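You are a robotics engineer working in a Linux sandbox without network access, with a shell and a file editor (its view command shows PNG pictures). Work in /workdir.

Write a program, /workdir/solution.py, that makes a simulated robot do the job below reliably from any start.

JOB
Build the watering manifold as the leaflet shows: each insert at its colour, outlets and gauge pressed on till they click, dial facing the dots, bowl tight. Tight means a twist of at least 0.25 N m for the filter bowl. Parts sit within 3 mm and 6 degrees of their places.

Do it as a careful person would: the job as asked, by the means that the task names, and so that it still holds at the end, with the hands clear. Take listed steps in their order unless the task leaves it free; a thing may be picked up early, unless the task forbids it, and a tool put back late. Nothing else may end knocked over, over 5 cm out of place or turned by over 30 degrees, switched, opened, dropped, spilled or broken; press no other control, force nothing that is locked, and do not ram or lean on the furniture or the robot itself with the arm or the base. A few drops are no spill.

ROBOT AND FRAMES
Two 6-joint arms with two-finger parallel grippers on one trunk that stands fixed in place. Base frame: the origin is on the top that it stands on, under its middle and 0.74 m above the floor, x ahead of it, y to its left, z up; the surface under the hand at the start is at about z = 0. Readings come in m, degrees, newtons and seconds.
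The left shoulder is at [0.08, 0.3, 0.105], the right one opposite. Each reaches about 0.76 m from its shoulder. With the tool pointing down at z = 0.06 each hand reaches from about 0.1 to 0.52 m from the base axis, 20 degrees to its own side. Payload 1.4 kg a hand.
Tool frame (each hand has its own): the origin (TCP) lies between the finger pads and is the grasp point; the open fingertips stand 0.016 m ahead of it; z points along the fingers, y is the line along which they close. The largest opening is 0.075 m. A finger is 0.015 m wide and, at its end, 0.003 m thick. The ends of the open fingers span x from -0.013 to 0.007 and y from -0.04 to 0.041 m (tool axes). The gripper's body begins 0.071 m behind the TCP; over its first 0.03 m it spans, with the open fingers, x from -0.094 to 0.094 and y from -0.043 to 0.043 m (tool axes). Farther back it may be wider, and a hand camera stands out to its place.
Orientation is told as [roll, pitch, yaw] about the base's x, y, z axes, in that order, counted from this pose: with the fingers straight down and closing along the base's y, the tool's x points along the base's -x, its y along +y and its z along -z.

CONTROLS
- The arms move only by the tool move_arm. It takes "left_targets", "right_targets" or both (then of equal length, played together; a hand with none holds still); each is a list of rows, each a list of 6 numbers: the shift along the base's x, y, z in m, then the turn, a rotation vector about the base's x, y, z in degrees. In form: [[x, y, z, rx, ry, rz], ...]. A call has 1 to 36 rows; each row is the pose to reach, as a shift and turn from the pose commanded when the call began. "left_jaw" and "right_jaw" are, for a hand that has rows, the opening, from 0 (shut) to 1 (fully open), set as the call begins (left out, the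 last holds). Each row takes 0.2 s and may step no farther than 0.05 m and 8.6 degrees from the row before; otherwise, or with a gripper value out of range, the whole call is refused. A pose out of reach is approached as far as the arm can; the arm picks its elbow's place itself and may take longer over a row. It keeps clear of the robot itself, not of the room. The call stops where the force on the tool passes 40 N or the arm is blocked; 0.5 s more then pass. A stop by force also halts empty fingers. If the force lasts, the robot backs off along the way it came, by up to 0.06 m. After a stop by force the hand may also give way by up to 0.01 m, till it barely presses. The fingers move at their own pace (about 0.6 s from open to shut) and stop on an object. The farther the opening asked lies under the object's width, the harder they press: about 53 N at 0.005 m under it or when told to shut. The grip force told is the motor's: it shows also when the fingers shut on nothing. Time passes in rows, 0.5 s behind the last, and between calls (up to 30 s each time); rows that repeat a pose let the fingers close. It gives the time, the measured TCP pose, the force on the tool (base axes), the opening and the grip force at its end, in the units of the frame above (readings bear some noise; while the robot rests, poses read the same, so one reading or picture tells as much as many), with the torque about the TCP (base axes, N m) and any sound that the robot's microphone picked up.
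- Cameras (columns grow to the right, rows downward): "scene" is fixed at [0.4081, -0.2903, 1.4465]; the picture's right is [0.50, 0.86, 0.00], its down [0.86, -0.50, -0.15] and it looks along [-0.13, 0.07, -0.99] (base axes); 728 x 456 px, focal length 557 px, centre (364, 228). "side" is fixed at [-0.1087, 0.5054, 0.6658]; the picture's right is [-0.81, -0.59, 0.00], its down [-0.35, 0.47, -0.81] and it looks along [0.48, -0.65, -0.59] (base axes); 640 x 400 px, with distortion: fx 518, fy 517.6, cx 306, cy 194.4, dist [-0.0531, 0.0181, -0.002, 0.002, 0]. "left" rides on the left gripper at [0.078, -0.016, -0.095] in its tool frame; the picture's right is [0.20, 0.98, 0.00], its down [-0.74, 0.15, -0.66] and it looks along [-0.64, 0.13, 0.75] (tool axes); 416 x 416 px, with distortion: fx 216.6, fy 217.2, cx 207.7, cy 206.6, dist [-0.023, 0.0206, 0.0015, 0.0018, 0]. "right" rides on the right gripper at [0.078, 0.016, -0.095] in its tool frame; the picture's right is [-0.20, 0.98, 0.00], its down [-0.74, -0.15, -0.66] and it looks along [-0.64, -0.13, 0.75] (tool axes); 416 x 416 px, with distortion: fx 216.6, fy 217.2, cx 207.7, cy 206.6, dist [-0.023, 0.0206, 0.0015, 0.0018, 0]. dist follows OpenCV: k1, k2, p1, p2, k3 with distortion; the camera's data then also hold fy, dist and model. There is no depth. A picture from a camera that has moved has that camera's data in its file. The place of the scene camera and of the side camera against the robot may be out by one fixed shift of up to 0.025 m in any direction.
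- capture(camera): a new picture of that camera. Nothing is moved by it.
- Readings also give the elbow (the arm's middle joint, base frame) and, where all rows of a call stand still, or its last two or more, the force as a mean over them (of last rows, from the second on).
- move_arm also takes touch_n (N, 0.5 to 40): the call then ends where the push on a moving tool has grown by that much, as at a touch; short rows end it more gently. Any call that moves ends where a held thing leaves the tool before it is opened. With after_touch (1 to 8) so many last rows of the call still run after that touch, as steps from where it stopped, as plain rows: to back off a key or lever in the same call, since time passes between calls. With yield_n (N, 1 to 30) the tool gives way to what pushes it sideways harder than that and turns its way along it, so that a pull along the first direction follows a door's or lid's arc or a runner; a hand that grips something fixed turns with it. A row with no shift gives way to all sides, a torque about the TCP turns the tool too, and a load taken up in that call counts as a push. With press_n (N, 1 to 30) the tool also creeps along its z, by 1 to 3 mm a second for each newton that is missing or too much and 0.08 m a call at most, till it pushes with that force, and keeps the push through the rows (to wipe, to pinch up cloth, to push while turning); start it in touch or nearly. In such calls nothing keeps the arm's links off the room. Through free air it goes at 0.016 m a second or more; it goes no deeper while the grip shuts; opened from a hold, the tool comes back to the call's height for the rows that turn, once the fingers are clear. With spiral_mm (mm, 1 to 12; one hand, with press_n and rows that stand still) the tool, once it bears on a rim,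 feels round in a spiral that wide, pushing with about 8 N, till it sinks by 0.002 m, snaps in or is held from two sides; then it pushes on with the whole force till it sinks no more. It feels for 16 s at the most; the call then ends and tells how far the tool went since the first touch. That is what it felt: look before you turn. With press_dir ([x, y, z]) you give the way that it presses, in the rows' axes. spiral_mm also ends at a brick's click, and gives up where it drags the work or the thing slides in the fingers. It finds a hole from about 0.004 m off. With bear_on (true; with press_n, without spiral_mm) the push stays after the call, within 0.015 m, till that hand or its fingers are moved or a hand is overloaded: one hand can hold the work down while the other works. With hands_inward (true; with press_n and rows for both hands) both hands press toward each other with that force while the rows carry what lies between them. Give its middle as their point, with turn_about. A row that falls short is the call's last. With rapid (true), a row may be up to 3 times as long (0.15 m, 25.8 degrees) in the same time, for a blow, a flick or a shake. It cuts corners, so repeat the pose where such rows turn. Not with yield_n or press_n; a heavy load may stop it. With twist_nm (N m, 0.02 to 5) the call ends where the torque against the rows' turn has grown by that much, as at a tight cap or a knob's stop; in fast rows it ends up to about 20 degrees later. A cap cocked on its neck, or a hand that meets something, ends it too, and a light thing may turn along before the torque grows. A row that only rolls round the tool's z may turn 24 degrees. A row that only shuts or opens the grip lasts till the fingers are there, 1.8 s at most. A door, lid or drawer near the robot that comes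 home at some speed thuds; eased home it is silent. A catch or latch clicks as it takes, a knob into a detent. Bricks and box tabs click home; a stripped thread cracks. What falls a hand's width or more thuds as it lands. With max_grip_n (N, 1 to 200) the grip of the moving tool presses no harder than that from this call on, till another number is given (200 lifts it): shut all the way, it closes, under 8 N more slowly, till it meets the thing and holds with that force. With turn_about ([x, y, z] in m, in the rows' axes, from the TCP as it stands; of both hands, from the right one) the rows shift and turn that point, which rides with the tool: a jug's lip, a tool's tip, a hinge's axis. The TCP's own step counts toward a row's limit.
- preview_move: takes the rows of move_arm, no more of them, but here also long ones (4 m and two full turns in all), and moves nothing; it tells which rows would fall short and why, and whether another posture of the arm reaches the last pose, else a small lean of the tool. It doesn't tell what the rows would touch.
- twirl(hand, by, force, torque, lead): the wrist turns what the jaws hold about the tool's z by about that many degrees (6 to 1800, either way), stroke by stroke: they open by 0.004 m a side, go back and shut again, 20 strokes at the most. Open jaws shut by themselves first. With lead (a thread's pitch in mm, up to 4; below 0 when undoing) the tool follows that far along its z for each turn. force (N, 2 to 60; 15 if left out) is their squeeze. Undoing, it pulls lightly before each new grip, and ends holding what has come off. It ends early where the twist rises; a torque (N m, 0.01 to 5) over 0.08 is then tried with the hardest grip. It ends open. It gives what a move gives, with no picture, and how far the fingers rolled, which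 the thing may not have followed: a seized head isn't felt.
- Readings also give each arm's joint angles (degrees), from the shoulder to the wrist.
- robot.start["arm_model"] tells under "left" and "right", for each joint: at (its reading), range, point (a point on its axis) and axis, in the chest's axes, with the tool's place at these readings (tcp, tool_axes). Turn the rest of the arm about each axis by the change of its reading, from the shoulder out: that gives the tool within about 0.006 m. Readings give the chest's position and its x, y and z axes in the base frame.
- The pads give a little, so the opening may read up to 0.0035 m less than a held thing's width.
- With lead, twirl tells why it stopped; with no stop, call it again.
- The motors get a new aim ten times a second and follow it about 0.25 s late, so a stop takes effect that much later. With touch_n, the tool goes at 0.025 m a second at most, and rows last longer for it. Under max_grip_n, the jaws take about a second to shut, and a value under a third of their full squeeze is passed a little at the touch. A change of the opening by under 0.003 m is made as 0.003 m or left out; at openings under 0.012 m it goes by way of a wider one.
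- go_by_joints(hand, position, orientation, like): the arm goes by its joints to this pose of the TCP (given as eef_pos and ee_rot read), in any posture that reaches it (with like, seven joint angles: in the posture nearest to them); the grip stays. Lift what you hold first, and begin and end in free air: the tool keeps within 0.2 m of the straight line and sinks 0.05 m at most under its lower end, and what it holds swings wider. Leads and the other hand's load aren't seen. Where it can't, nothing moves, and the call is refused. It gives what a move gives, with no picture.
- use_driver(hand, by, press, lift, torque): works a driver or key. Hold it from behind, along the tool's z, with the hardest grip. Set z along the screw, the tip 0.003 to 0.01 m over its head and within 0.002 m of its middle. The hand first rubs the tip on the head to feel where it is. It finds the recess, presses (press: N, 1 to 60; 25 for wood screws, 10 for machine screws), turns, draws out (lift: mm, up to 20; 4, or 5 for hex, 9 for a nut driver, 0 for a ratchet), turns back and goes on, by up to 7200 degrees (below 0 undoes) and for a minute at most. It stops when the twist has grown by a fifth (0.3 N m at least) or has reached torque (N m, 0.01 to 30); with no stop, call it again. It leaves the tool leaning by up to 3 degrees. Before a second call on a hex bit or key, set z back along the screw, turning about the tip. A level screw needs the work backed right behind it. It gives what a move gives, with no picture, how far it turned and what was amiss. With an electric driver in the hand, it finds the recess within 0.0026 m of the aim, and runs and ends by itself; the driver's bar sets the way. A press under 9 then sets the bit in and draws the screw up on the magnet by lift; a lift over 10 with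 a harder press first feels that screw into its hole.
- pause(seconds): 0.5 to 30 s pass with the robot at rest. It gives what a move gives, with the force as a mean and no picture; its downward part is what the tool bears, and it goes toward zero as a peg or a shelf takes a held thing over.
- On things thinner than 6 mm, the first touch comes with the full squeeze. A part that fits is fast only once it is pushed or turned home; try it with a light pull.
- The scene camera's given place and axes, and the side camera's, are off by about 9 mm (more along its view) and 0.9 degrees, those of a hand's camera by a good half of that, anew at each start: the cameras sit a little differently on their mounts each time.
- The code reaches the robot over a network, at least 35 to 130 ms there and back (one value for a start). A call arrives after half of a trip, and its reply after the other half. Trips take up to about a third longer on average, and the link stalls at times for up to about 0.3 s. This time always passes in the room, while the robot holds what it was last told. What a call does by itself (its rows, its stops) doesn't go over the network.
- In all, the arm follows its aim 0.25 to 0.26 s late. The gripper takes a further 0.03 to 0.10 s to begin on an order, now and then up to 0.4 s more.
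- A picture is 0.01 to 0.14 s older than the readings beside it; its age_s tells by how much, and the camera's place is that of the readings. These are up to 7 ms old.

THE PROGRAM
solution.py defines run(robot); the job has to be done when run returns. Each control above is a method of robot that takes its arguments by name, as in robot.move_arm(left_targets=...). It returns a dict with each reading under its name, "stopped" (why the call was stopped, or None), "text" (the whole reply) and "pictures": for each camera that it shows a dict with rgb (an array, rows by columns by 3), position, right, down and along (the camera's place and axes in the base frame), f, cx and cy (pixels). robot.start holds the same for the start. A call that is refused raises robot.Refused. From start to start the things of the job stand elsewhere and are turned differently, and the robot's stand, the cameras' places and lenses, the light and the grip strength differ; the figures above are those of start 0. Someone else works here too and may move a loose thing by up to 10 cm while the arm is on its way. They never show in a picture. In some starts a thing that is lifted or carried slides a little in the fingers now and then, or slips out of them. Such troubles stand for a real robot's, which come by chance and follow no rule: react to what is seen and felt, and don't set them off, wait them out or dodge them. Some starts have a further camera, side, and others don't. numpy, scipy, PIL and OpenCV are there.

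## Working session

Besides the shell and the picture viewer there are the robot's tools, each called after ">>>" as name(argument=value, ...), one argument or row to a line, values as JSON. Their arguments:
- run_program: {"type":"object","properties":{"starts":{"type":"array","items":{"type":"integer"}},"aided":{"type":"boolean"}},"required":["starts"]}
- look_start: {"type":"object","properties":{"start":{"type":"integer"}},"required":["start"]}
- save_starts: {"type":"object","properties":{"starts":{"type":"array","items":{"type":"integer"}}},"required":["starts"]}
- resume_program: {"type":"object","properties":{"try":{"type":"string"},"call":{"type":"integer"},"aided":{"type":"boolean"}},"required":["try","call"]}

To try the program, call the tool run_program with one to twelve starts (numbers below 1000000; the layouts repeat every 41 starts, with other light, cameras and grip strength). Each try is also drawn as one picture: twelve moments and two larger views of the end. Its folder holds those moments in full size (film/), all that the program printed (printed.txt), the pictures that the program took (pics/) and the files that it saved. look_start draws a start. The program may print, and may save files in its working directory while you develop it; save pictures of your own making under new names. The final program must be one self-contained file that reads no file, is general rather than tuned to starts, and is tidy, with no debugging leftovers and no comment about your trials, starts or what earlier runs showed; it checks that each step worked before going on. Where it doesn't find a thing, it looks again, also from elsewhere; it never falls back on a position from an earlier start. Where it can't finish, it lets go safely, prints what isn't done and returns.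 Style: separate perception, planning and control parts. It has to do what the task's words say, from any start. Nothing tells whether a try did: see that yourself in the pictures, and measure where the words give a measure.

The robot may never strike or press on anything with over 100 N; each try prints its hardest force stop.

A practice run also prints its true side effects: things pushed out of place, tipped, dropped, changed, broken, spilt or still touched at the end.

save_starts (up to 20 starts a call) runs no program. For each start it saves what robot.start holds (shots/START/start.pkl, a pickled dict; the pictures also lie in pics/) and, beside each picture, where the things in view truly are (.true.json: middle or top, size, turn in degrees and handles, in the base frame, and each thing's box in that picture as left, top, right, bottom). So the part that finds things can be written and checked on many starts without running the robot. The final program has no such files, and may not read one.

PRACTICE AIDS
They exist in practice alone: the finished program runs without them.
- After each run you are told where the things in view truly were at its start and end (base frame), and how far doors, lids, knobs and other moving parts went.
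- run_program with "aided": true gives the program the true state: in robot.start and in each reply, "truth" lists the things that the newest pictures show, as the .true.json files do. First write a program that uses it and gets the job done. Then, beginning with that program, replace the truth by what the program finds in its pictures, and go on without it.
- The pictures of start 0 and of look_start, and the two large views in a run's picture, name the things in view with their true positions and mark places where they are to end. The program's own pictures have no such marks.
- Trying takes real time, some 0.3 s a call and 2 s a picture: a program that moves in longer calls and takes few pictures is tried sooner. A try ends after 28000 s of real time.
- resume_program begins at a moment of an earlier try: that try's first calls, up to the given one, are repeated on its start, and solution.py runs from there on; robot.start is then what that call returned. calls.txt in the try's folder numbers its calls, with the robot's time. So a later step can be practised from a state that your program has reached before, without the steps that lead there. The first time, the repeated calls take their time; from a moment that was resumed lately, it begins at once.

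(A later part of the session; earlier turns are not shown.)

```bash
cd /workdir && head -c 27000 src/c_perception.py
```

```text
# ======================================================================================
# Perception
# ======================================================================================

# A colour is told by log(R/G), log(B/G) and log brightness, each against the bench top.
# For each material: its share of a picture, then mean, spread and correlations (12, 13, 23).
MATERIALS = {
#MAT
}
COLOUR_LOW, COLOUR_STEP, COLOUR_CELLS = np.array([-1.2, -1.7, -2.2]), np.array([0.025, 0.025, 0.1]), (128, 128, 36)


def evidence_tables():
    """For each material and colour cell: the log odds that a pixel shows that material."""
    cells = np.stack(np.meshgrid(*map(np.arange, COLOUR_CELLS), indexing="ij"), -1).reshape(-1, 3)
    colours = (COLOUR_LOW + (cells + 0.5) * COLOUR_STEP).astype(np.float32)
    density, anything = {}, 1e-3
    for name, (share, mean, spread, (ab, ac, bc)) in MATERIALS.items():
        root = np.linalg.cholesky(np.array([[1, ab, ac], [ab, 1, bc], [ac, bc, 1]]) * np.outer(spread, spread))
        squared = (((colours - mean) @ np.linalg.inv(root).T) ** 2).sum(1)
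        density[name] = (0.07 / np.linalg.det(root) * (1 + squared / 8) ** -5.5).astype(np.float32)
        anything = anything + share * density[name]
    return {name: np.clip(np.log(value / anything + 1e-9), -3, 3).astype(np.float32)
            for name, value in density.items()}


EVIDENCE = evidence_tables()


def told_camera(picture):
    """The camera's pose as the robot tells it."""
    pose = shift(*np.array(picture["position"]) * 1000)
    u, _, v = np.linalg.svd(np.array([picture["right"], picture["down"], picture["along"]]).T)
    pose[:3, :3] = u @ v
    return pose


def sample(image, pixels, border=None):
    pixels = np.asarray(pixels, np.float32)
    grid = pixels if pixels.ndim == 3 else pixels[None]
    mode = cv2.BORDER_REPLICATE if border is None else cv2.BORDER_CONSTANT
    values = cv2.remap(image, grid[..., 0], grid[..., 1], cv2.INTER_LINEAR, borderMode=mode, borderValue=border or 0)
    return values if pixels.ndim == 3 else values[0]


def fill_hull(image, pixels, value):
    hull = cv2.convexHull(np.round(np.clip(pixels, -3000, 3000) * 16).astype(np.int32))
    cv2.fillConvexPoly(image, hull, value, shift=4)


class View:
    """An undistorted picture with its camera's pose.

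    One mask tells which pixels are in the open, another which of those are still unexplained.
    """

    def __init__(self, picture, pose):
        self.focal = np.array([picture["f"], picture.get("fy", picture["f"])])
        self.centre = np.array([picture["cx"], picture["cy"]])
        self.rgb = np.asarray(picture["rgb"], np.float32)
        self.size = self.rgb.shape[1::-1]
        if np.any(picture.get("dist", 0)):
            lens = np.array([[self.focal[0], 0, self.centre[0]], [0, self.focal[1], self.centre[1]], [0, 0, 1]])
            maps = cv2.initUndistortRectifyMap(lens, np.array(picture["dist"], float), None, lens,
                                               self.size, cv2.CV_32FC1)
            self.rgb = np.maximum(cv2.remap(self.rgb, *maps, cv2.INTER_CUBIC, borderMode=cv2.BORDER_REPLICATE), 0)
        self.pose = pose
        self.open, self.fresh = np.ones((2, *self.rgb.shape[:2]), np.float32)
        self.cells = None

    def without(self, points):
        """The same view with a convex thing hidden."""
        view = copy.copy(self)
        view.open, view.fresh = self.open.copy(), self.fresh.copy()
        view.hide(points, 3)
        return view

    def unmasked(self):
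        view = copy.copy(self)
        view.open = np.ones_like(self.open)
        return view

    @property
    def eye(self):
        return self.pose[:3, 3]

    def project(self, points):
        local = (np.asarray(points) - self.eye) @ self.pose[:3, :3]
        return local[..., :2] / np.maximum(local[..., 2:], 5) * self.focal + self.centre

    def on_plane(self, pixels, z):
        pixels = np.asarray(pixels, float)
        rays = np.c_[(pixels - self.centre) / self.focal, np.ones(len(pixels))] @ self.pose[:3, :3].T
        return self.eye + rays * ((z - self.eye[2]) / np.minimum(rays[:, 2], -0.02))[:, None]

    def in_front(self, points):
        return (np.atleast_2d(points) - self.eye) @ self.pose[:3, 2] > 20

    def sees(self, points):
        return (sample(self.open, self.project(np.atleast_2d(points)), 0) > 0.99) & self.in_front(points)

    def hide(self, points, margin=2):
        """Marks the outline of a convex thing as not in the open."""
        pixels = self.project(points)
        fill_hull(self.open, (pixels[:, None] + circle(margin, count=8)[:, :2]).reshape(-1, 2), 0)
        self.fresh *= self.open

    def colours(self):
        """Colour features, with the most common greenish colour of the picture as the bench's."""
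        logs = np.log(cv2.GaussianBlur(self.rgb, (0, 0), 0.6) + 12)
        features = np.dstack([logs[..., 0] - logs[..., 1], logs[..., 2] - logs[..., 1], logs.mean(2)])
        rows, columns = np.nonzero(self.open[::4, ::4])
        ground = self.on_plane(np.c_[columns, rows] * 4, 0)
        some = features[::4, ::4][rows, columns]
        greenish = (some[:, 0] > -0.35) & (some[:, 0] < 0.06) & (some[:, 0] + some[:, 1] < -0.08) & (some[:, 2] > 4.2)
        on_bench = greenish & (length((ground[:, :2] - (330, -200)) / (270, 500)) < 1)
        some = some[on_bench if on_bench.sum() > 100 else greenish if greenish.any() else slice(None)]
        bench = np.median(some, axis=0)
        for reach in (0.12, 0.08):
            near = length((some - bench) / (1, 1, 5)) < reach
            bench = np.median(some[near], axis=0) if near.any() else bench
        return features - bench

    def evidence(self, material):
        if self.cells is None:
            cells = np.clip((self.colours() - COLOUR_LOW) / COLOUR_STEP, 0, np.subtract(COLOUR_CELLS, 1))
            self.cells = np.ravel_multi_index(cells.astype(int).transpose(2, 0, 1), COLOUR_CELLS)
        return EVIDENCE[material][self.cells]

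    def bare(self):
        return np.maximum(self.evidence("bench"), self.evidence("shadow")) > -0.7


def visible_pieces(shape, pose, eye):
    """The pieces that face the eye, the farthest first. Of a gauge's steel, what is upright mirrors the bench."""
    eye = place(inverse(pose), eye)
    looks = {"case": "mirror", "back": "steel"} if abs(pose[2, 1]) > 0.7 else {"case": "steel", "back": "mirror"}
    pieces = [replace(piece, material=looks[piece.material]) if piece.material in looks else piece
              for piece in shape.pieces if piece.normal is None or (eye - piece.points[0]) @ piece.normal > 0]
    return sorted(pieces, key=lambda piece: -abs(piece.level - eye[2]))


# ----- Coarse search: slide a drawing of the thing over the colour evidence. -----

def match(view, shape, poses, reach, cell, ranked=True):
    """Slides each pose along the bench by up to reach; gives (score, pose) pairs, if ranked the best first.

    The picture and the drawing are both cast onto a level plane through the thing. The score
    is the evidence summed over the drawing, in mm2, less the like colour just around it.
    """
    middle = place(poses[0], shape.middle)

    def cast(points):
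        rays = points - view.eye
        return (view.eye + rays * ((middle[2] - view.eye[2]) / np.minimum(rays[:, 2:], -8)) - middle)[:, :2] / cell

    half = int(min(max(np.abs(cast(place(pose, shape.points))).max() for pose in poses), 150)) + 4
    slide = int(np.ceil(reach / cell))
    steps = np.arange(-half - slide, half + slide + 1) * cell
    pixels = view.project(middle + np.dstack([*np.meshgrid(steps, steps), np.zeros((len(steps),) * 2)]))
    shown = [visible_pieces(shape, pose, view.eye) for pose in poses]
    materials = sorted({piece.material for pieces in shown for piece in pieces} & set(MATERIALS))
    layers = [sample(view.evidence(material) * view.fresh, pixels, 0) for material in materials]
    alike = np.maximum(np.max(layers, axis=0), 0)
    results = []
    for pose, pieces in zip(poses, shown):
        drawing = np.zeros((2 * half + 1,) * 2, np.uint8)
        for piece in pieces:
            label = materials.index(piece.material) + 1 if piece.material in materials else 255
            fill_hull(drawing, cast(place(pose, piece.points)) + half, label)
        body = (drawing > 0).astype(np.uint8)
        rim = cv2.dilate(body, np.ones((7, 7), np.uint8)) - cv2.dilate(body, np.ones((3, 3), np.uint8))
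        score = -0.7 * cv2.matchTemplate(alike, rim.astype(np.float32), cv2.TM_CCORR)
        for label, layer in enumerate(layers, 1):
            score += cv2.matchTemplate(layer, (drawing == label).astype(np.float32), cv2.TM_CCORR)
        _, best, _, (column, row) = cv2.minMaxLoc(score)
        results.append((best * cell ** 2, shift((column - slide) * cell, (row - slide) * cell) @ pose))
    return sorted(results, key=lambda result: -result[0]) if ranked else results


def agreement(view, shape, pose):
    """Mean evidence over the thing's drawing (-3 to 3), and the share of it that is in the open."""
    drawing, pieces = draw(view, shape, pose)
    total = count = 0.0
    for label, piece in enumerate(pieces, 1):
        if piece.material in MATERIALS:
            weights = view.fresh[drawing == label]
            total += view.evidence(piece.material)[drawing == label] @ weights
            count += weights.sum()
    whole = cv2.contourArea(cv2.convexHull(view.project(place(pose, shape.points)).astype(np.float32)))
    return total / max(count, 1), view.fresh[drawing > 0].sum() / max(whole, 1)


def stands_out(view, shape, pose):
    """Whether bare bench, or what is known already, shows around the thing."""
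    body = (draw(view, shape, pose)[0] > 0).astype(np.uint8)
    around = cv2.dilate(body, np.ones((13, 13), np.uint8)) > cv2.dilate(body, np.ones((5, 5), np.uint8))
    return (view.bare()[around] | (view.fresh[around] == 0)).mean() > 0.55


def draw(view, shape, pose):
    pieces = visible_pieces(shape, pose, view.eye)
    drawing = np.zeros(view.open.shape, np.uint8)
    for label, piece in enumerate(pieces, 1):
        fill_hull(drawing, view.project(place(pose, piece.points)), label)
    return drawing, pieces


# ----- Fine fit: pull a model's edges onto the picture's edges. -----

@dataclass
class Edges:
    """Points of a model, the picture's normal at each, and how far off the picture's edge lies.

    The weights tell how plain each edge is, the dues how surely it ought to show.
    """
    points: np.ndarray
    normals: np.ndarray
    offsets: np.ndarray
    weights: np.ndarray
    dues: np.ndarray


def scan_lines(view, points, normals, reach):
    steps = np.arange(-reach - 1.5, reach + 1.6, 0.5)
    return steps[2:-2], view.project(points)[:, None] + steps[:, None] * normals[:, None]


def strongest(points, normals, steps, strength, reach, gate=1.0, due=1.0):
    """Picks the strongest step near the middle of each scan line, to a fraction of a pixel."""
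    rows = np.arange(len(points))
    peaks = (strength[:, 1:-1] >= strength[:, :-2]) & (strength[:, 1:-1] >= strength[:, 2:])
    merit = (strength * gate * np.exp(-0.5 * (steps / reach) ** 2))[:, 1:-1] * peaks
    best = merit.argmax(1) + 1
    before, peak, after = (strength[rows, best + k] for k in (-1, 0, 1))
    offsets = steps[best] + 0.25 * np.clip((before - after) / np.minimum(before - 2 * peak + after, -1e-6), -2, 2)
    return Edges(points, normals, offsets, np.clip((merit[rows, best - 1] - 6) / 30, 0, 1), np.full(len(rows), due))


def marked_edges(view, points, tangents, outward, contrast, reach):
    """Finds edges whose change of colour, going outward, is known."""
    pixels = view.project(points)
    normals = unit((view.project(points + 0.1 * tangents) - pixels)[:, ::-1] * (1, -1))
    across = ((view.project(points + outward) - pixels) * normals).sum(1)
    normals *= np.sign(across)[:, None]
    steps, lines = scan_lines(view, points, normals, reach)
    signal = (sample(view.rgb, lines) * unit(contrast)[:, None]).sum(2)
    edges = strongest(points, normals, steps, signal[:, 4:] - signal[:, :-4], reach)
    edges.weights *= (sample(view.open, pixels, 0) > 0.99) & (np.abs(across) > 0.3)
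    return edges


def leaving(view, material, lines):
    """For each step along the scan lines: how sure it is that the material ends there, from 0 to 1."""
    if material in ("mirror", "steel"):
        return 0.8
    inward = np.pad(sample(view.evidence(material), lines), ((0, 0), (2, 2)), "edge")
    return np.clip((inward[:, :-8] - inward[:, 8:]) / 2, 0, 1)


def shape_edges(view, shape, pose, reach):
    """Finds the outlines between the thing's materials and around it."""
    drawing, pieces = draw(view, shape, pose)
    names = np.array([""] + [piece.material for piece in pieces])
    limit = np.subtract(view.size, 1)
    found = []
    for piece in (p for p in pieces if p.material in (*MATERIALS, "hollow", "mirror")):
        world = place(pose, piece.points)
        pixels = view.project(world)
        loop = cv2.convexHull(pixels.astype(np.float32), returnPoints=False)[:, 0]
        loop = np.r_[loop, loop[0]]
        run = np.r_[0, np.cumsum(length(np.diff(pixels[loop], axis=0)))]
        if not 6 < run[-1] < 3000:
            continue
        spots = np.arange(0.7, run[-1], max(2.0, run[-1] / 120))
        points = np.stack([np.interp(spots, run, world[loop, k]) for k in range(3)], 1)
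        index = np.searchsorted(run, spots)
        normals = unit(pixels[loop[index]] - pixels[loop[index - 1]])[:, ::-1] * (1, -1)
        pixels = view.project(points)
        inner, outer = (names[drawing[tuple(np.clip(np.round(pixels + side * normals), 0, limit).astype(int).T[::-1])]]
                        for side in (-1.2, 2.0))
        keep = (inner == piece.material) & (outer != piece.material)
        keep &= sample(view.open, pixels + 2 * normals, 0) * sample(view.open, pixels - 2 * normals, 0) > 0.99
        material = piece.material
        if material == "hollow":
            material, normals = shape.pieces[0].material, -normals
        if keep.any():
            steps, lines = scan_lines(view, points[keep], normals[keep], reach + 0.5)
            colours = sample(view.rgb, lines)
            found.append(strongest(points[keep], normals[keep], steps, length(colours[:, 4:] - colours[:, :-4]),
                                   reach, leaving(view, material, lines), 0.3 if material == "mirror" else 1.0))
    if not found:
        return Edges(np.zeros((0, 3)), np.zeros((0, 2)), *np.zeros((3, 0)))
    return Edges(*(np.concatenate([getattr(e, name) for e in found]) for name in Edges.__annotations__))


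def spread(shifts, turns, axes=np.eye(4)):
    """Information matrix of a pose that is known within these deviations along the given axes."""
    both = np.kron(np.eye(2), axes[:3, :3])
    return both @ np.diag(1.0 / np.r_[np.broadcast_to(shifts, 3), np.broadcast_to(turns, 3)] ** 2) @ both.T


@dataclass
class Fit:
    pose: np.ndarray
    support: float
    share: float
    information: np.ndarray


def fit_pose(view, find_edges, pose, prior, pivot, reaches=(3, 2.5, 2, 2), expected=None, swell=1e-3):
    """Robust least squares on the edges that find_edges(view, pose, reach) gives.

    The prior is the information about the expected pose, at the pivot (in the thing's frame).
    All edges may seem swollen alike, by about swell pixels, so that size tells little of distance.
    The support is the number of edge points that lie on the model at the end; share is their share.
    """
    expected = pose if expected is None else expected
    known = np.pad(prior, (0, 1))
    known[6, 6] = swell ** -2
    for reach in reaches:
        about = place(pose, pivot)
        edges = find_edges(view, pose, reach)
        local = (edges.points - view.eye) @ view.pose[:3, :3]
        scaled = edges.normals * view.focal / local[:, 2:]
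        push = np.c_[scaled, -(scaled * local[:, :2]).sum(1) / local[:, 2]] @ view.pose[:3, :3].T
        rows = np.c_[push, np.cross(edges.points - about, push) * RAD, np.ones(len(push))]
        step, pull = np.zeros(7), np.r_[prior @ gap(pose, expected, pivot), 0]
        for width in (reach / 2, reach / 3, reach / 4, reach / 4):
            robust = edges.weights / (1 + ((edges.offsets - rows @ step) / width) ** 2) / EDGE_NOISE ** 2
            information = rows.T @ (rows * robust[:, None])
            step = np.linalg.solve(information + known, rows.T @ (robust * edges.offsets) + pull)
        pose = nudged(pose, step[:6], about)
    support = edges.dues @ ((np.abs(edges.offsets - rows @ step) < 0.8) & (edges.weights > 0.1))
    return Fit(pose, support, support / max(edges.dues.sum(), 1), information[:6, :6])


EDGE_NOISE = 0.8


def fit_shape(view, shape, pose, prior, **options):
    return fit_pose(view, lambda seen, now, reach: shape_edges(seen, shape, now, reach),
                    pose, prior, shape.middle, swell=0.4, **options)


# ----- The board as the landmark for all cameras. -----

def board_marks():
    """Edge points with outward direction, colour change and the range of facing that shows them."""
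    dots = ((50, 90, 170), (215, 175, 40), (200, 50, 50), (215, 205, 195), (60, 135, 60))
    wood, top, marks = np.array([190, 135, 85]), BOARD_HIGH[2], []

    def add(points, outward, contrast, facing=(-1, 1)):
        marks.append(np.c_[points, np.broadcast_to(outward, points.shape),
                           np.tile(np.r_[contrast, facing], (len(points), 1))])

    def add_circle(x, y, z, radius, count, *more):
        add(circle(radius, z, count, x, y), circle(1, 0, count), *more)

    for x, dot in zip(PORT_X, dots):
        add_circle(x, DOT_Y, top, DOT_RADIUS, 24, wood - dot)
        add_circle(x, 0, 54.47, 5.77, 16, (1, 1, 1))
    add_circle(GAUGE_X, 0, 56.65, 5.24, 16, (1, 1, 0))
    add_circle(GAUGE_X, 0, 56.65, 10.79, 24, (-1, -0.8, 0.5), (-1, 0))
    add_circle(HEAD_X, 0, 59.23, 13.3, 32, (1, 1, 1), (0, 1))
    foot = circle(HEAD_RADIUS, top, 48, HEAD_X)
    foot = foot[np.abs(foot[:, 1]) > 23]
    add(foot, unit(foot - (HEAD_X, 0, top)), (1, 0.5, 0), (0.1, 1))
    (x0, y0, _), (x1, y1, _) = BOARD_LOW, BOARD_HIGH
    for a, b, outward in (((x0, y0), (x1, y0), (0, -1, 0)), ((x0, y1), (x1, y1), (0, 1, 0)),
                          ((x0, y0), (x0, y1), (-1, 0, 0)), ((x1, y0), (x1, y1), (1, 0, 0))):
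        add(along([(*a, top), (*b, top)], 7)[0], outward, (-1, 1, 0.3), (-1, 0.02))
        add(along([(*a, 0), (*b, 0)], 14)[0], outward, (-1, 1, 0.3), (0.1, 1))
    for side in (-1, 1):
        add(along([(-185, side * BODY_HALF, top), (115, side * BODY_HALF, top)], 7)[0],
            (0, side, 0), (1, 0.5, 0), (0.1, 1))
    return np.vstack(marks)


BOARD_MARKS = board_marks()


def board_edges(view, pose, reach, mounted=()):
    """Finds the board's marks, but for those behind the manifold or a mounted part (points, in its frame)."""
    points, outward, contrast, facing = np.split(BOARD_MARKS, (3, 6, 9), axis=1)
    eye = place(inverse(pose), view.eye)
    sight = unit(eye - points)
    turned = (outward * sight).sum(1)
    shown = (turned > facing[:, 0]) & (turned < facing[:, 1])

    def crossing(z):
        return (points + sight * ((z - points[:, 2]) / sight[:, 2])[:, None]).T[:2]

    for z in (18, 26, 34, BODY_TOP, PORT_TOP):
        x, y = crossing(z)
        behind = (np.abs(y) < (BODY_HALF + 1.5 if z <= BODY_TOP else 12)) & (x > -285) & (x < 122)
        behind |= np.hypot(x - HEAD_X, y) < (HEAD_RADIUS + 2 if z <= BODY_TOP else 20)
        shown &= ~behind | (points[:, 2] > 20) | (facing[:, 0] > 0) & (points[:, 2] > 5)
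    for part in mounted:
        low, high = part.min(0), part.max(0)
        for z in np.arange(high[2], low[2], -6):
            x, y = crossing(z)
            shown &= (np.hypot(x - (low[0] + high[0]) / 2, y) > (high[0] - low[0]) / 2 + 2) | (points[:, 2] > z)
    world = place(pose, points)
    shown &= view.sees(world)
    shown[0] |= not shown.any()
    outward = outward[shown] @ pose[:3, :3].T
    return marked_edges(view, world[shown], np.cross(pose[:3, 2], outward), outward, contrast[shown], reach)


# ----- The fingers, which tell where a hand's camera sits on its mount. -----

def hide_gripper(view, tool, opening, margin=2):
    for sign in (-1, 1):
        for rows in (slice(0, 5), slice(4, 8), slice(7, None)):
            view.hide(place(tool, finger_points(sign, opening, rows)), margin)
    view.hide(place(tool, corners((-94, -65, -110), (8, 65, -56))), margin + 2)


def finger_marks(opening):
    """Edge points of both fingers in the tool frame, with tangent and outward direction."""
    marks = []
    for sign in (-1, 1):
        z = FINGER_Z[1:-1]
        outer = np.c_[FINGER_FRONT + 0 * z, FINGER_THICK[1:-1], z]
        inner = np.c_[FINGER_BACK[1:7], pad_recess(z[:6]), z[:6]]
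        tip = [(FINGER_FRONT, 0.6, FINGER_TIP), (FINGER_FRONT, 1.6, FINGER_TIP)]
        for line, outward, spacing in ((outer, (0, 1, 0), 2), (inner, (0, -1, 0), 3), (tip, (0, 0, 1), 0.25)):
            points, tangents = along((np.array(line) + (0, opening / 2, 0)) * (1, sign, 1), spacing)
            marks.append(np.c_[points, tangents, np.tile(np.multiply(outward, (1, sign, 1)), (len(points), 1))])
    return np.split(np.vstack(marks), 3, axis=1)


def find_camera_mount(pictures, nominal, opening):
    """The camera's pose in the tool frame, from pictures of the open fingers; None if unclear."""
    view = View({**pictures[0], "rgb": np.mean([p["rgb"] for p in pictures], axis=0)}, nominal)
    points, tangents, outward = finger_marks(opening)
    brightness = cv2.GaussianBlur(np.log(view.rgb.mean(2) + 20), (0, 0), 1)
    random, best = np.random.default_rng(0), np.zeros(3)
    for scatter in (6, 3, 1.5, 0.7):
        shifts = best + (random.normal(size=(600, 3)) * scatter * (0.7, 0.7, 1.4)) @ nominal[:3, :3].T
        shifts[0] = best
        pixels = view.project(points + shifts[:, None])
        aside = 2 * unit(view.project(points + 0.1 * outward + shifts[:, None]) - pixels)
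        steps = np.clip(sample(brightness, pixels + aside) - sample(brightness, pixels - aside), -0.2, 0.4)
        best = shifts[steps.sum(1).argmax()]

    def edges(seen, tool, reach):
        return marked_edges(seen, place(tool, points), tangents, outward, np.ones_like(points), reach)

    fit = fit_pose(view, edges, shift(*best), spread((3.5, 3.5, 6), 0.35, nominal), nominal[:3, 3],
                   (4, 3, 2, 2), np.eye(4))
    return inverse(fit.pose) @ nominal if fit.support > 0.7 * len(points) else None


def find_board(view):
    """The board's pose from an overview, in which it may stand anywhere on the bench."""
    about = BOARD.middle * (1, 1, 0)
    poses = [flat(330, -200, yaw) @ shift(*-about) for yaw in range(0, 360, 6)]
    pose = match(view, BOARD, poses, 360, 7)[0][1]
    pose = match(view, BOARD, [nudged(pose, (0, 0, 0, 0, 0, yaw), place(pose, about)) for yaw in range(-4, 5)], 12, 2.5)
    return fit_pose(view, board_edges, pose[0][1], spread((30, 30, 20), (0.7, 0.7, 10)), about, (3, 2, 1.5, 1.5))


def sight_board(view, board, mounted, pivot, doubt):
    """The board as a hand camera shows it, if it is within doubt mm of its expected pose; else None."""
    local = place(inverse(board), pivot)
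    prior = spread(doubt, doubt / 6 + 0.5)
    starts = [board]
    if doubt > 8:
        poses = [nudged(board, (0, 0, z, 0, 0, yaw), pivot) for z in (-10, 0, 10) for yaw in range(-10, 11, 2)]
        starts += [pose for _, pose in match(view, BOARD, poses, doubt, 3)[:4]]
    reaches = (9, 7, 5, 4, 3, 2, 2) if doubt > 8 else (5, 3, 2, 2)
    edges = functools.partial(board_edges, mounted=mounted)
    fit = max((fit_pose(view, edges, start, prior, local, reaches) for start in starts),
              key=lambda candidate: candidate.support)
    return fit if fit.support > (60 if doubt > 8 else 25) and fit.share > 0.55 else None


def sight_uprights(view, board):
    """The board as the gauge's port and the mounted bowl show it, which they do from the side too; else None."""
    shape = Shape().drum("brass", 10.8, BODY_TOP, 56.65, 0.5, x=GAUGE_X)
    shape.pieces += [replace(piece, points=piece.points + (HEAD_X, 0, BOWL_HOME), level=piece.level + BOWL_HOME)
                     for piece in SHAPES["bowl"].pieces]
    fit = fit_pose(view, lambda seen, now, reach: shape_edges(seen, shape, now, reach), board,
                   spread(2.5, 0.5), (GAUGE_X, 0, GAUGE_PORT_TOP), (4, 3, 2, 2), swell=0.4)
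    return fit if fit.support > 100 and fit.share > 0.6 else None


class Calibration:
    """How an arm truly stands for given readings, learnt from sightings of the board.

    The unknowns are the joints' offsets, their sag under the arm's weight, the pose of the
    arm's foot, and the camera's pose on its mount.
    """
    GUESS = np.r_[np.zeros(6), 0.2, 1.0, 0.4, 0, 0, 0, 0, -0.6, 0, np.zeros(6)]
    DOUBT = np.r_[3, 3, 3, 4, 4, 4, 0.2, 0.4, 0.3, 10, 10, 1.5, 0.25, 0.35, 0.001, 3.5, 3.5, 6, 0.35, 0.35, 0.35]

    def __init__(self, side, mount):
        self.side, self.base_mount = side, mount
        self.doubt, self.sightings = self.DOUBT.copy(), []
        self.take(self.GUESS)

    def take(self, values):
        self.values = values
        self.foot = nudged(np.eye(4), values[9:15], ARM_BASE[self.side])
        self.mount = nudged(self.base_mount, values[15:])

    def set_mount(self, mount):
        self.base_mount = self.mount = mount
        self.doubt[15:] = 0.8, 0.8, 0.8, 0.3, 0.3, 0.3

    def error(self, joints):
        upper, hand, bend = joints[..., 1] * RAD, joints[..., 1:4].sum(-1) * RAD, joints[..., 4] * RAD
        load = np.stack([np.sin(upper), np.sin(hand) * np.cos(bend), np.sin(bend) * np.cos(hand)], -1)
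        return self.values[:6] + load * self.values[6:9] @ np.eye(6)[[1, 3, 4]]

    def tool(self, read):
        return self.foot @ forward(self.side, read + self.error(read))

    def readings_for(self, tool):
        """The joint readings at which the tool has this pose."""
        joints = solve_joints(self.side, inverse(self.foot) @ tool)
        return joints - self.error(joints - self.error(joints))

    def add(self, read, view, fit, pivot):
        noise = np.linalg.inv(fit.information + spread(30, 10)) + np.linalg.inv(spread(0.45, 0.25))
        weight = np.linalg.cholesky(np.linalg.inv(noise)).T
        self.sightings.append((read, inverse(view.pose) @ fit.pose, pivot, weight))

    def solve(self, board, leading):
        """Fits the unknowns. The leading arm's swing defines the world, so it places the board too."""
        doubt = np.r_[self.doubt, (60, 60, 10) if leading else (1e-3,) * 3]
        if leading:
            doubt[[0, 9, 10]] = 1e-3

        def moved(scaled):
            step = scaled * doubt
            self.take(self.GUESS + step[:-3])
            return board @ flat(*step[-3:])

        def misfit(scaled):
            now = moved(scaled)
            errors = [weight @ gap(now, self.tool(read) @ self.mount
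```

```bash
cd /workdir && tail -c +27001 src/c_perception.py
```

```text
 @ seen, pivot)
                      for read, seen, pivot, weight in self.sightings]
            return np.concatenate([scaled] + [error / (1 + error @ error / 30) ** 0.25 for error in errors])

        return moved(least_squares(misfit, np.r_[self.values - self.GUESS, 0, 0, 0] / doubt, xtol=1e-4, ftol=1e-4).x)


def hide_arm(view, side, joints, margin):
    """Hides the grey pixels on an arm's foot, links and hand; margin is in mm."""
    links = link_poses(side, joints)
    foot = ARM_BASE[side] * (1, 1, 0)
    bends = [foot, links[1][:3, 3], links[2][:3, 3], place(links[2], (-60, 0, 60)), links[3][:3, 3], links[4][:3, 3],
             place(links[3], (-70, 0, 74))]
    ball = np.vstack([place(turn(axis, 90), circle(48 + margin, count=8)) for axis in range(3)])
    blocks = [np.vstack([a + ball, b + ball]) for a, b in zip(bends, bends[1:])]
    for pose, low, high in ((shift(*foot), (-38, -102, 0), (38, 102, 20)), (links[-1], (-95, -60, -166), (8, 60, -45)),
                            (links[-1], (-20, -45, -45), (8, 45, 16)), (links[-1], (0, -36, -135), (103, 36, -80))):
        blocks.append(place(pose, corners(np.subtract(low, margin), np.add(high, margin))))
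    hide_grey(view, blocks)


def hide_grey(view, blocks):
    covered = np.zeros(view.open.shape, np.uint8)
    for points in blocks:
        if view.in_front(points).all():
            fill_hull(covered, view.project(points), 1)
    grey = np.max([view.evidence(material) for material in ("dark", "white", "steel", "glass")], axis=0) > -0.5
    view.open[(covered > 0) & (cv2.dilate(grey.astype(np.uint8), np.ones((3, 3), np.uint8)) > 0)] = 0
    view.fresh *= view.open


def hide_robot(view, postures, margin):
    for side, joints in postures.items():
        hide_arm(view, side, joints, margin)
    ring = circle(55 + margin, count=12)
    hide_grey(view, [np.vstack([low + ring, high + ring]) for low, high in zip(MAST, MAST[1:])])


def hide_surroundings(view, board):
    """Leaves out what lies beyond the work area."""
    rows, columns = np.nonzero(view.fresh)
    ground = place(inverse(board), view.on_plane(np.c_[columns, rows], 20))[:, :2]
    view.fresh[rows, columns] = ((ground > WORK_AREA[0]) & (ground < WORK_AREA[1])).all(1)


# ----- Finding the things on the bench. -----

def find_large(view, kind, board):
    """The leaflet behind the board, or the tool case or the hose beside it; None if it isn't seen."""
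    shape = SHAPES[kind]
    ahead, reach, yaws, least = {"leaflet": (220, 280, range(-30, 31, 10), 30000), "hose": (0, 620, [0], 8000),
                                 "case": (0, 720, range(0, 180, 10), 20000)}[kind]
    _, pose = match(view, shape, [board @ flat(0, ahead, yaw) for yaw in yaws], reach, 10)[0]
    score, pose = match(view, shape, [pose @ turn(2, yaw) for yaw in range(-6, 7, 2)], 30, 4)[0]
    if score < least:
        return None
    return Thing(kind, fit_shape(view, shape, pose, spread((10, 10, 0.1), (0.01, 0.01, 3))).pose)


def outline(view, points, margin):
    """A mask of a convex thing and of what lies within margin mm around it."""
    pad = circle(1.5 + margin * view.focal[0] / length(points.mean(0) - view.eye), count=8)[:, :2]
    covered = np.zeros(view.open.shape, np.uint8)
    fill_hull(covered, (view.project(points)[:, None] + pad).reshape(-1, 2), 1)
    return covered > 0


def grown(mask):
    return cv2.dilate(mask.astype(np.uint8), np.ones((2, 2))) > 0


def explain_leaflet(view, leaflet, margin):
    """Hides the printed sheet and its foot, but for its lowest strip, in front of which a part may show."""
    sheet, half = leaflet.pose @ turn(0, LEAFLET_SLOPE), LEAFLET_HALF + margin
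    view.hide(place(sheet, corners((-half, 45, 0), (half, LEAFLET_TALL + margin, 0))))
    view.hide(place(leaflet.pose, corners((-half, 60, 0), (half, 200, 0))))
    printed = (view.evidence("white") > view.evidence("steel") + 1) | (view.evidence("wood") > -0.3)
    view.fresh[outline(view, leaflet.points, margin) & grown(printed)] = 0


def explain(view, thing, margin):
    """Marks the pixels on and around a known thing that have its colours."""
    if thing.kind == "leaflet" and view.in_front(thing.points).any():
        explain_leaflet(view, thing, margin)
    elif view.in_front(thing.middle)[0]:
        for piece in visible_pieces(thing.shape, thing.pose, view.eye):
            if piece.material in MATERIALS:
                names = LOOKALIKES.get(piece.material, [piece.material])
                alike = np.max([view.evidence(name) for name in names], axis=0) > -0.3
                view.fresh[outline(view, place(thing.pose, piece.points), margin) & grown(alike)] = 0


LOOKALIKES = {"glass": ("glass", "white", "steel"), "steel": ("steel", "white", "glass", "dark"),
              "white": ("white", "steel"), "brass": ("brass", "yellow", "orange"), "paint": ("paint", "green"),
              "dark": ("dark", "steel"), "orange": ("orange", "red", "brass"), "red": ("red", "orange")}

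# For each kind: the materials that give it away, the size of their patch, and the agreement that it needs.
TELLTALES = {
    "strip": (("wood",), 70, 1.0), "holder": (("wood",), 45, 1.0), "rest": (("wood",), 36, 1.0),
    "bowl": (("blue",), 50, 1.5), "ring": (("red",), 70, 1.2), "screen": (("orange",), 24, 0.8),
    "gauge": (("steel", "white", "brass"), 36, 0.6), "outlet": (("glass", "dark"), 28, 0.5),
    **{colour: ((colour,), 14, 1.0) for colour in COLOURS},
}


def blobs(view, kind, area, count):
    """The likeliest points, just over the bench, for a thing of this kind."""
    materials, size, _ = TELLTALES[kind]
    (x0, y0), (x1, y1) = area
    grid = np.dstack(np.meshgrid(np.arange(x0, x1, size / 6), np.arange(y0, y1, size / 6), 18))
    evidence = np.max([view.evidence(material) for material in materials], axis=0)
    strength = sample(np.maximum(evidence, -0.5) * view.fresh, view.project(grid), 0)
    strength = strength * ((grid - view.eye) @ view.pose[:3, 2] > 40)
    strength = cv2.GaussianBlur(strength, (0, 0), 1.8) - cv2.GaussianBlur(np.maximum(strength, 0), (0, 0), 6)
    peaks = (strength >= cv2.dilate(strength, np.ones((9, 9), np.uint8))) & (strength > 0.15)
    return grid[peaks][np.argsort(-strength[peaks])[:count]]


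@functools.lru_cache(maxsize=None)
def stances(kind):
    """The ways in which a thing rests on a level top, each with how likely it is."""
    if kind not in PARTS or kind == "ring":
        return [(turn(2, yaw), 1) for yaw in range(0, {"strip": 180, "holder": 90}.get(kind, 1), 6)]
    yaws, tall = range(0, 360, 20), 2 * SHAPES[kind].middle[2]
    ways = [(turn(2, yaw), 1) for yaw in (yaws if kind == "gauge" else [0])]
    ways += [(lying(kind, 0, 0, yaw, 0, flip), 0.8 if kind in COLOURS else 1)
             for yaw in yaws for flip in range(1 + (kind == "gauge"))]
    if kind in (*COLOURS, "bowl"):
        ways.append((shift(z=tall) @ turn(0, 180), 0.5))
    if kind in COLOURS:
        ways += [(shift(z=3) @ turn(2, yaw) @ turn(1, 40), 0.6) for yaw in range(0, 360, 30)]
    if kind == "gauge":
        ways += [(shift(z=4.3) @ turn(2, yaw) @ turn(1, 67), 0.9) for yaw in yaws]
    return ways


def tops_under(point, things, margin):
    """The heights of the flat wooden tops that lie under a point, and of the bench if it shows there."""
    tops, bare = [], True
    for thing in things:
        if thing.kind in ("board", "strip", "holder"):
            solid = thing.solids[0]
            outside = (np.abs(place(inverse(solid.pose), point)) - solid.half)[:2].max()
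            tops += [2 * solid.half[2]] * int(outside < margin)
            bare &= outside > -margin
    return tops + [0.0] * int(bare)


def sockets(kind, things):
    """The points at which a part's foot stands in the thing that is made for it."""
    points = []
    for thing in things:
        if thing.kind == "strip" and kind in COLOURS:
            points += [place(thing.pose, (x, 0, STRIP_FLOOR)) for x in range(-96, 97, 3)]
        if thing.kind == "holder" and kind == "gauge":
            points.append(place(thing.pose, (0, 0, HOLDER_FLOOR)))
    return points


def rests_on_wood(view, point):
    """Whether the ring's wooden rest shows in the middle of a ring near the point."""
    return sample(view.evidence("wood"), view.project(point + np.vstack([circle(4), circle(9)]))).mean() > 0


@dataclass
class Sighting:
    thing: Thing
    score: float


def sight_thing(view, kind, point, things):
    """Readings of a thing of this kind that shows near the point: one for each stance, the best first."""
    size = length(np.ptp(SHAPES[kind].points, axis=0))
    pixel = length(view.eye - point) / view.focal[0]
    cell, reach = max(size / 36, 0.7 * pixel), 6 + size / (3 if kind == "strip" else 4)
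    levels = [(z, False) for z in tops_under(point, things, 30)] if kind in PARTS else [(0.0, False)]
    if kind == "ring" and rests_on_wood(view, point):
        levels = [(RING_REST, False)]
    holes = [hole for hole in sockets(kind, things) if length((hole - point)[:2]) < 45]
    levels += [(hole[2], True) for hole in holes[:1]]
    best = {}
    for z, sunk in levels:
        shape = Thing(kind, np.eye(4), sunk).shape
        ways = [(shift(z=z) @ pose, likely) for pose, likely in stances(kind) if not sunk or lean(pose) < 1]
        middles = [place(pose, shape.middle) for pose, _ in ways]
        poses = [shift(*view.on_plane(view.project([point]), middle[2])[0] - middle) @ pose
                 for middle, (pose, _) in zip(middles, ways)]
        for (score, pose), (_, likely) in zip(match(view, shape, poses, reach, cell, False), ways):
            thing, stance = Thing(kind, pose, sunk), (z, sunk, round(lean(pose)))
            if sunk:
                fits = min(length(hole - pose[:3, 3]) for hole in holes) < 3 + 1.5 * pixel
            else:
                fits = kind not in PARTS or z in (RING_REST, *tops_under(thing.middle, things, pixel))
            score *= (likely * (1.1 if sunk or z == RING_REST else 0.85 if z else 1)) ** min(pixel / 2, 1)
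            if fits and score > (best[stance].score if stance in best else 0):
                best[stance] = Sighting(thing, score)
    sightings = sorted(best.values(), key=lambda seen: -seen.score)
    sightings = [seen for seen in sightings[:4 if pixel < SHARP else 1] if seen.score > 0.5 * sightings[0].score]
    for thing in (seen.thing for seen in sightings if len(stances(kind)) > 1):
        turned = [nudged(thing.pose, (0, 0, 0, 0, 0, yaw), thing.middle) for yaw in (0, -3, 3, -6, 6, -9, 9)]
        thing.pose = match(view, thing.shape, turned, 2 * cell, cell)[0][1]
    return sightings


def sight_again(view, thing):
    """A reading of a thing in about the pose that it was known to have."""
    score, pose = match(view, thing.shape, [thing.pose], 8, 1)[0]
    return Sighting(Thing(thing.kind, pose, thing.sunk), score)


def is_there(view, thing):
    quality, share = agreement(view, thing.shape, thing.pose)
    return share > 0.5 and quality > TELLTALES[thing.kind][2]


def best_reading(view, things, known, close):
    """The likeliest of several readings of one thing, or None. In a close picture it is the edges that choose."""
    rivals = [Thing(thing.kind, thing.pose, thing.sunk, grain=length(thing.middle - view.eye) / view.focal[0])
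              for thing in things if is_there(view, thing) and stands_out(view, thing.shape, thing.pose)]
    rivals = [thing for thing in rivals if not close or thing.grain < SHARP and refine(view, thing, known)]
    for thing in rivals:
        thing.rivals = rivals
    return max(rivals, key=lambda thing: thing.share + 0.05 * (thing is rivals[0]) - oddness(thing), default=None)


def find_things(view, wanted, known, area, close):
    """Finds up to so many things of each wanted kind, the plainest first, and marks them in the view.

    A thing that a close picture bears out only weakly comes last, and counts only where one was expected.
    """
    found, weak, missing = [], [], dict(wanted)
    recalled = [sight_again(view, thing) for thing in known if close and thing.kind in wanted and not thing.mounted
                and thing.grain < SHARP and view.sees(thing.middle)[0]]

    def accept(thing):
        found.append(thing)
        missing[thing.kind] -= 1
        explain(view, thing, 1.5)

    for _ in range(2):
        groups = [sight_thing(view, kind, point, known)
                  for kind, count in missing.items() if count > 0 for point in blobs(view, kind, area, count + 2)]
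        groups = sorted(filter(None, groups), key=lambda group: -group[0].score) + [[seen] for seen in recalled]
        for first, *others in ([seen.thing for seen in group] for group in groups):
            others += [seen.thing for seen in recalled if seen.thing.kind == first.kind and seen.thing is not first
                       and length(view.project(seen.thing.middle) - view.project(first.middle)) < 15]
            thing = best_reading(view, [first, *others], known, close) if missing[first.kind] > 0 else None
            if thing is not None and close and thing.share < 0.6:
                weak.append(thing)
            elif thing is not None:
                accept(thing)
        if not found:
            break
    for thing in sorted(weak, key=lambda thing: -thing.share):
        expected = any(old.kind == thing.kind and length(old.middle - thing.middle) < 30 for old in known)
        if expected and missing[thing.kind] > 0 and is_there(view, thing):
            accept(thing)
    return found


SHARP = 1.6     # mm to a pixel
RESTING, PROPPED = spread((6, 6, 0.3), (0.2, 0.2, 8)), spread((6, 6, 0.5), 12)


def is_propped(thing):
    """Whether it neither stands nor lies flat."""
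    heights = np.abs(thing.pose[2, 1:3] if thing.kind == "gauge" else thing.pose[2, 2:3])
    return bool(((heights > 0.09) & (heights < 0.995)).any())


def oddness(thing):
    """A cost for resting in a way that is rare: leaning, upside down, or on top of something."""
    if thing.kind not in PARTS:
        return 0.0
    return 0.1 * is_propped(thing) + 0.1 * (thing.kind in COLOURS) * ((lean(thing.pose) > 135) + (thing.middle[2] > 24))


def ribs_uppermost(view, pose):
    """A bowl's pose, turned end for end if its ribs show at the end that was taken for its smooth mouth."""
    angles = (heading(place(inverse(pose), view.eye)) + np.linspace(-55, 55, 45)) * RAD
    ribbing = []
    for heights in (np.arange(9.0, 17), np.arange(61.0, 69)):
        points = np.dstack(np.broadcast_arrays(25 * np.cos(angles), 25 * np.sin(angles), heights[:, None]))
        pixels = view.project(place(pose, points))
        shown = sample(view.open, pixels, 0).min(0) > 0.99
        bends = np.abs(np.diff(np.log(sample(view.rgb, pixels).mean((0, 2)) + 10), 2))
        ribbing.append(np.r_[bends[shown[2:] & shown[:-2]], 0].mean())
    trace("   ribs", ribbing[0], ribbing[1])  #DBG
    return pose if ribbing[1] > ribbing[0] else pose @ shift(z=77) @ turn(0, 180)


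def facing(view, pose):
    """How squarely the camera looks at a gauge's dial (1) or at its back (-1)."""
    return -unit(place(inverse(pose), view.eye) - (0, 0, 45))[1]


def dial_as_seen(view, pose):
    """A gauge's pose, turned about if the face that shows is printed but was taken for the back, or the reverse."""
    side = np.sign(facing(view, pose))
    across, up = np.meshgrid(*[np.arange(-20, 20.1, 0.8)] * 2)
    pixels = view.project(place(pose, np.dstack(np.broadcast_arrays(across, -10 * side, 45 + up))))
    brightness = cv2.GaussianBlur(np.log(sample(view.rgb, pixels).mean(2) + 10), (0, 0), 1)
    inner = (np.hypot(across, up) < 13) & (sample(view.open, pixels, 0) > 0.99)
    printing = np.r_[np.abs(brightness - cv2.GaussianBlur(brightness, (0, 0), 2))[inner], 0].mean()
    trace("   dial", facing(view, pose), printing)  #DBG
    return pose if (printing > 0.015) == (side > 0) else pose @ turn(2, 180)


def fit_propped(view, shape, pose, floor):
    """Fits a thing that may be tipped in any way, with its lowest point at the floor's height."""
    sight = place(pose, shape.middle) - view.eye
    for reach in (5, 4, 3, 2, 2, 2):
        rise = floor - place(pose, shape.points)[:, 2].min()
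        fit = fit_shape(view, shape, shift(*sight * rise / sight[2]) @ pose, PROPPED, reaches=(reach,))
        pose = fit.pose
    return fit


def fit_resting(view, shape, pose, props):
    """Fits a thing as it rests by itself or, if that is plainly better, as it leans on one of the props."""
    level = fit_shape(view, shape, pose, RESTING, reaches=(4, 3, 2, 2))
    if not 0.25 < level.share < 0.8 or props.gaps(place(level.pose, shape.points)).min() > 5:
        return level
    floor, middle = place(pose, shape.points)[:, 2].min(), place(level.pose, shape.middle)
    tips = [np.zeros(3), *(20 * sign * np.cross(UP, level.pose[:3, 2]) for sign in (1, -1) if level.share < 0.62)]
    propped = max((fit_propped(view, shape, nudged(level.pose, np.r_[0, 0, 0, tip], middle), floor) for tip in tips),
                  key=lambda fit: fit.share)
    return propped if propped.share > level.share + 0.12 and propped.share > 0.55 else level


def refine(view, thing, known):
    """Fits a thing to the edges of a close picture. False if they don't bear it out."""
    fit = fit_shape(view, thing.shape, thing.pose, RESTING, reaches=(4, 3, 2))
    if thing.kind == "bowl":
        fit.pose = ribs_uppermost(view, fit.pose)
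    if thing.kind == "gauge" and abs(facing(view, fit.pose)) > 0.4:
        fit.pose = dial_as_seen(view, fit.pose)
    if thing.kind in PARTS:
        props = Room([solid for other in known if length(other.middle - thing.middle) > 15 or other.kind != thing.kind
                      for solid in other.solids])
        fit = fit_resting(view, thing.shape, fit.pose, props)
    trace("   refine", thing.kind, thing.middle, "lean", lean(thing.pose).round(), lean(fit.pose).round(), thing.sunk, fit.support, fit.share)  #DBG
    thing.pose, thing.share = fit.pose, fit.share
    return fit.share > 0.4 and fit.support > 12


def refit(view, shape, pose, prior, starts, poor=0.7, good=0.0):
    """Fits a thing that is expected at the pose. If the fit's share is poor, it tries the steps from there.

    Even then the thing stays where it was expected in all that the picture doesn't tell.
    """
    fit = fit_shape(view, shape, pose, prior, reaches=(5, 3, 2, 2))
    if fit.share < poor:
        others = [fit_shape(view, shape, nudged(pose, step, place(pose, shape.middle)), prior, reaches=(5, 3, 2))
                  for step in starts]
        other = max(others, key=lambda candidate: candidate.support)
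        other = fit_shape(view, shape, other.pose, prior / 9, reaches=(2, 2, 2), expected=pose)
        fit = other if other.support > 1.2 * fit.support + 4 and other.share > good else fit
    return fit


def sight_load(view, kind, tool, hold):
    """Where a part is between the fingers, in which it may have slid or tipped."""
    steps = itertools.product((-5, 0, 5), (-4, 0, 4, 8), (-14, 0, 14))
    starts = [np.r_[tool[:3, :3] @ (x, 0, z), tool[:3, 1] * tip] for x, z, tip in steps]
    return refit(view, SHAPES[kind], tool @ hold, spread((1.2, 0.4, 1.2), (1, 2, 1), tool), starts, 0.5, 0.55)


def sight_placed(view, part):
    """Where a part is that was last seen resting near its pose."""
    starts = [np.r_[x, y, 0, 0, 0, 0] for x in (-5, 0, 5) for y in (-5, 0, 5)]
    tipping = 3 if is_propped(part) else 0.7
    return refit(view, part.shape, part.pose, spread((3, 3, 1.2), (tipping, tipping, 4)), starts)


def bears_out(view, part, fit):
    """Whether both the edges and the colours show the part where it was fitted."""
    trace("   agreement", agreement(view, part.shape, fit.pose))  #DBG
    return fit.share > 0.3 and fit.support > 15 and agreement(view, part.shape, fit.pose)[0] > -0.3


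def cross_check(view, thing):
    """Gives a thing that one of its readings which a picture from another side bears out best."""
    def merit(reading):
        fit = sight_placed(view, reading)
        apart = length(gap(reading.pose, fit.pose, reading.shape.middle)[:3])
        trace("   cross", reading.middle, lean(reading.pose).round(), reading.sunk, reading.share, fit.share, apart)  #DBG
        return reading.share + fit.share - apart / 12 - oddness(reading)

    best = max(thing.rivals, key=merit)
    thing.pose, thing.sunk = best.pose, best.sunk


def sight_seated(view, kind, home):
    """Where a part is that was put into its seat, in which it may stand too high, or turned."""
    starts = [np.r_[0, 0, z, 0, 0, yaw] for z in (0, -4, 4, 8, 12) for yaw in range(0, 180 if kind == "gauge" else 1, 22)]
    fit = refit(view, Thing(kind, home, kind in PEGS).shape, home, spread((0.5, 0.5, 6), (2, 2, 30)), starts)
    if kind == "gauge" and abs(facing(view, fit.pose)) > 0.4:
        fit.pose = dial_as_seen(view, fit.pose)
    return fit


class World:
    """What is known to be on the bench. A part that is in a hand is not in it."""

    def __init__(self, board):
        self.things = [Thing("board", board)]
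        self.overview = None
        self.phantoms = []          # what the overview seemed to show, but close pictures didn't

    @property
    def board(self):
        return self.things[0].pose

    def loose(self, kind):
        return [thing for thing in self.things if thing.kind == kind and not thing.mounted]

    def mounted(self):
        """The points of each mounted part, in the board's frame."""
        return [place(inverse(self.board), thing.points) for thing in self.things if thing.mounted]

    def solids(self, without=None):
        return [solid for thing in self.things if thing is not without for solid in thing.solids]

    def unblocked(self, view, part):
        """The view with those parts hidden that stand between the eye and this one."""
        sights = np.linspace(part.points[::8], view.eye, 40).reshape(-1, 3)
        for thing in self.things:
            beside = thing.kind in PARTS and length((thing.middle - part.middle)[:2]) > 20
            if beside and Room(thing.solids).gaps(sights).min() < 0:
                view = view.without(thing.points)
        return view

    def forget(self, thing):
        self.things = [other for other in self.things if other is not thing]

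    def doubt(self, thing):
        """Forgets a thing that close pictures didn't show, and keeps the overview from finding it again."""
        self.forget(thing)
        if thing.grain > SHARP:
            self.phantoms.append(thing)

    def move(self, pose):
        for thing in self.things:
            thing.pose = pose @ thing.pose

    def survey(self, view):
        """Takes in a picture of the whole bench."""
        explain(view, self.things[0], 1)
        for kind in LARGE:
            thing = find_large(view, kind, self.board)
            if thing is not None:
                self.things = [other for other in self.things if other.kind != kind] + [thing]
                explain(view, thing, 8)
        for thing in self.phantoms:
            explain(view, thing, 3)
        self.observe(view, place(self.board, (50, 50, 0)), 620, close=False)
        for kind in TELLTALES:
            for surplus in self.loose(kind)[:-max(self.missing(kind), 1)]:
                self.forget(surplus)
        self.overview = view

    def missing(self, kind):
        """How many things of a kind are loose, here or in a hand."""
        return PARTS.get(kind, 1) - sum(thing.mounted and thing.kind == kind for thing in self.things)

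    def observe(self, view, centre, reach, close=True):
        """Takes in what a picture shows within reach of the centre."""
        area, margin = (centre[:2] - reach, centre[:2] + reach), 5 if close else 2
        hide_surroundings(view, self.board)
        for thing in self.things:
            if thing.mounted or thing.kind not in TELLTALES:
                explain(view, thing, margin)
        self.things = [thing for thing in self.things if not self.has_gone(view, thing)]
        for thing in self.things:
            if close and view.sees(thing.points).mean() < 0.5 and length(thing.middle - centre) > 30:
                explain(view, thing, margin)
        for kinds in (("strip", "holder"), (*PARTS, "rest")):
            for thing in find_things(view, {kind: self.missing(kind) for kind in kinds}, self.things, area, close):
                self.merge(thing)
            for thing in self.things:
                if thing.kind in kinds:
                    explain(view, thing, margin)

    def has_gone(self, view, thing):
        """Whether the picture plainly shows that a loose thing is not where it was."""
        if thing.mounted or thing.kind not in TELLTALES or not view.sees(thing.middle)[0]:
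            return False
        pixel = length(thing.middle - view.eye) / view.focal[0]
        sight = np.linspace(thing.middle, view.eye, 60)[1:]
        if pixel > 1.5 * thing.grain + 1 or Room(self.solids(thing)).gaps(sight).min() < 5:
            return False
        _, pose = match(view, thing.shape, [thing.pose], 4 + 4 * max(pixel, thing.grain), max(pixel, 1))[0]
        return agreement(view, thing.shape, thing.pose)[1] > 0.7 and not is_there(view, Thing(thing.kind, pose, thing.sunk))

    def merge(self, thing):
        """Adds a sighting, unless a sharper one of the same thing is known."""
        apart = {old: length((old.middle - thing.middle)[:2]) for old in self.loose(thing.kind)}
        if not any(old.grain < 0.6 * thing.grain and way < 5 * thing.grain for old, way in apart.items()):
            same = max(22, np.ptp(thing.shape.points[:, 0]) / 3)
            self.things = [old for old in self.things if apart.get(old, np.inf) > same] + [thing]
```

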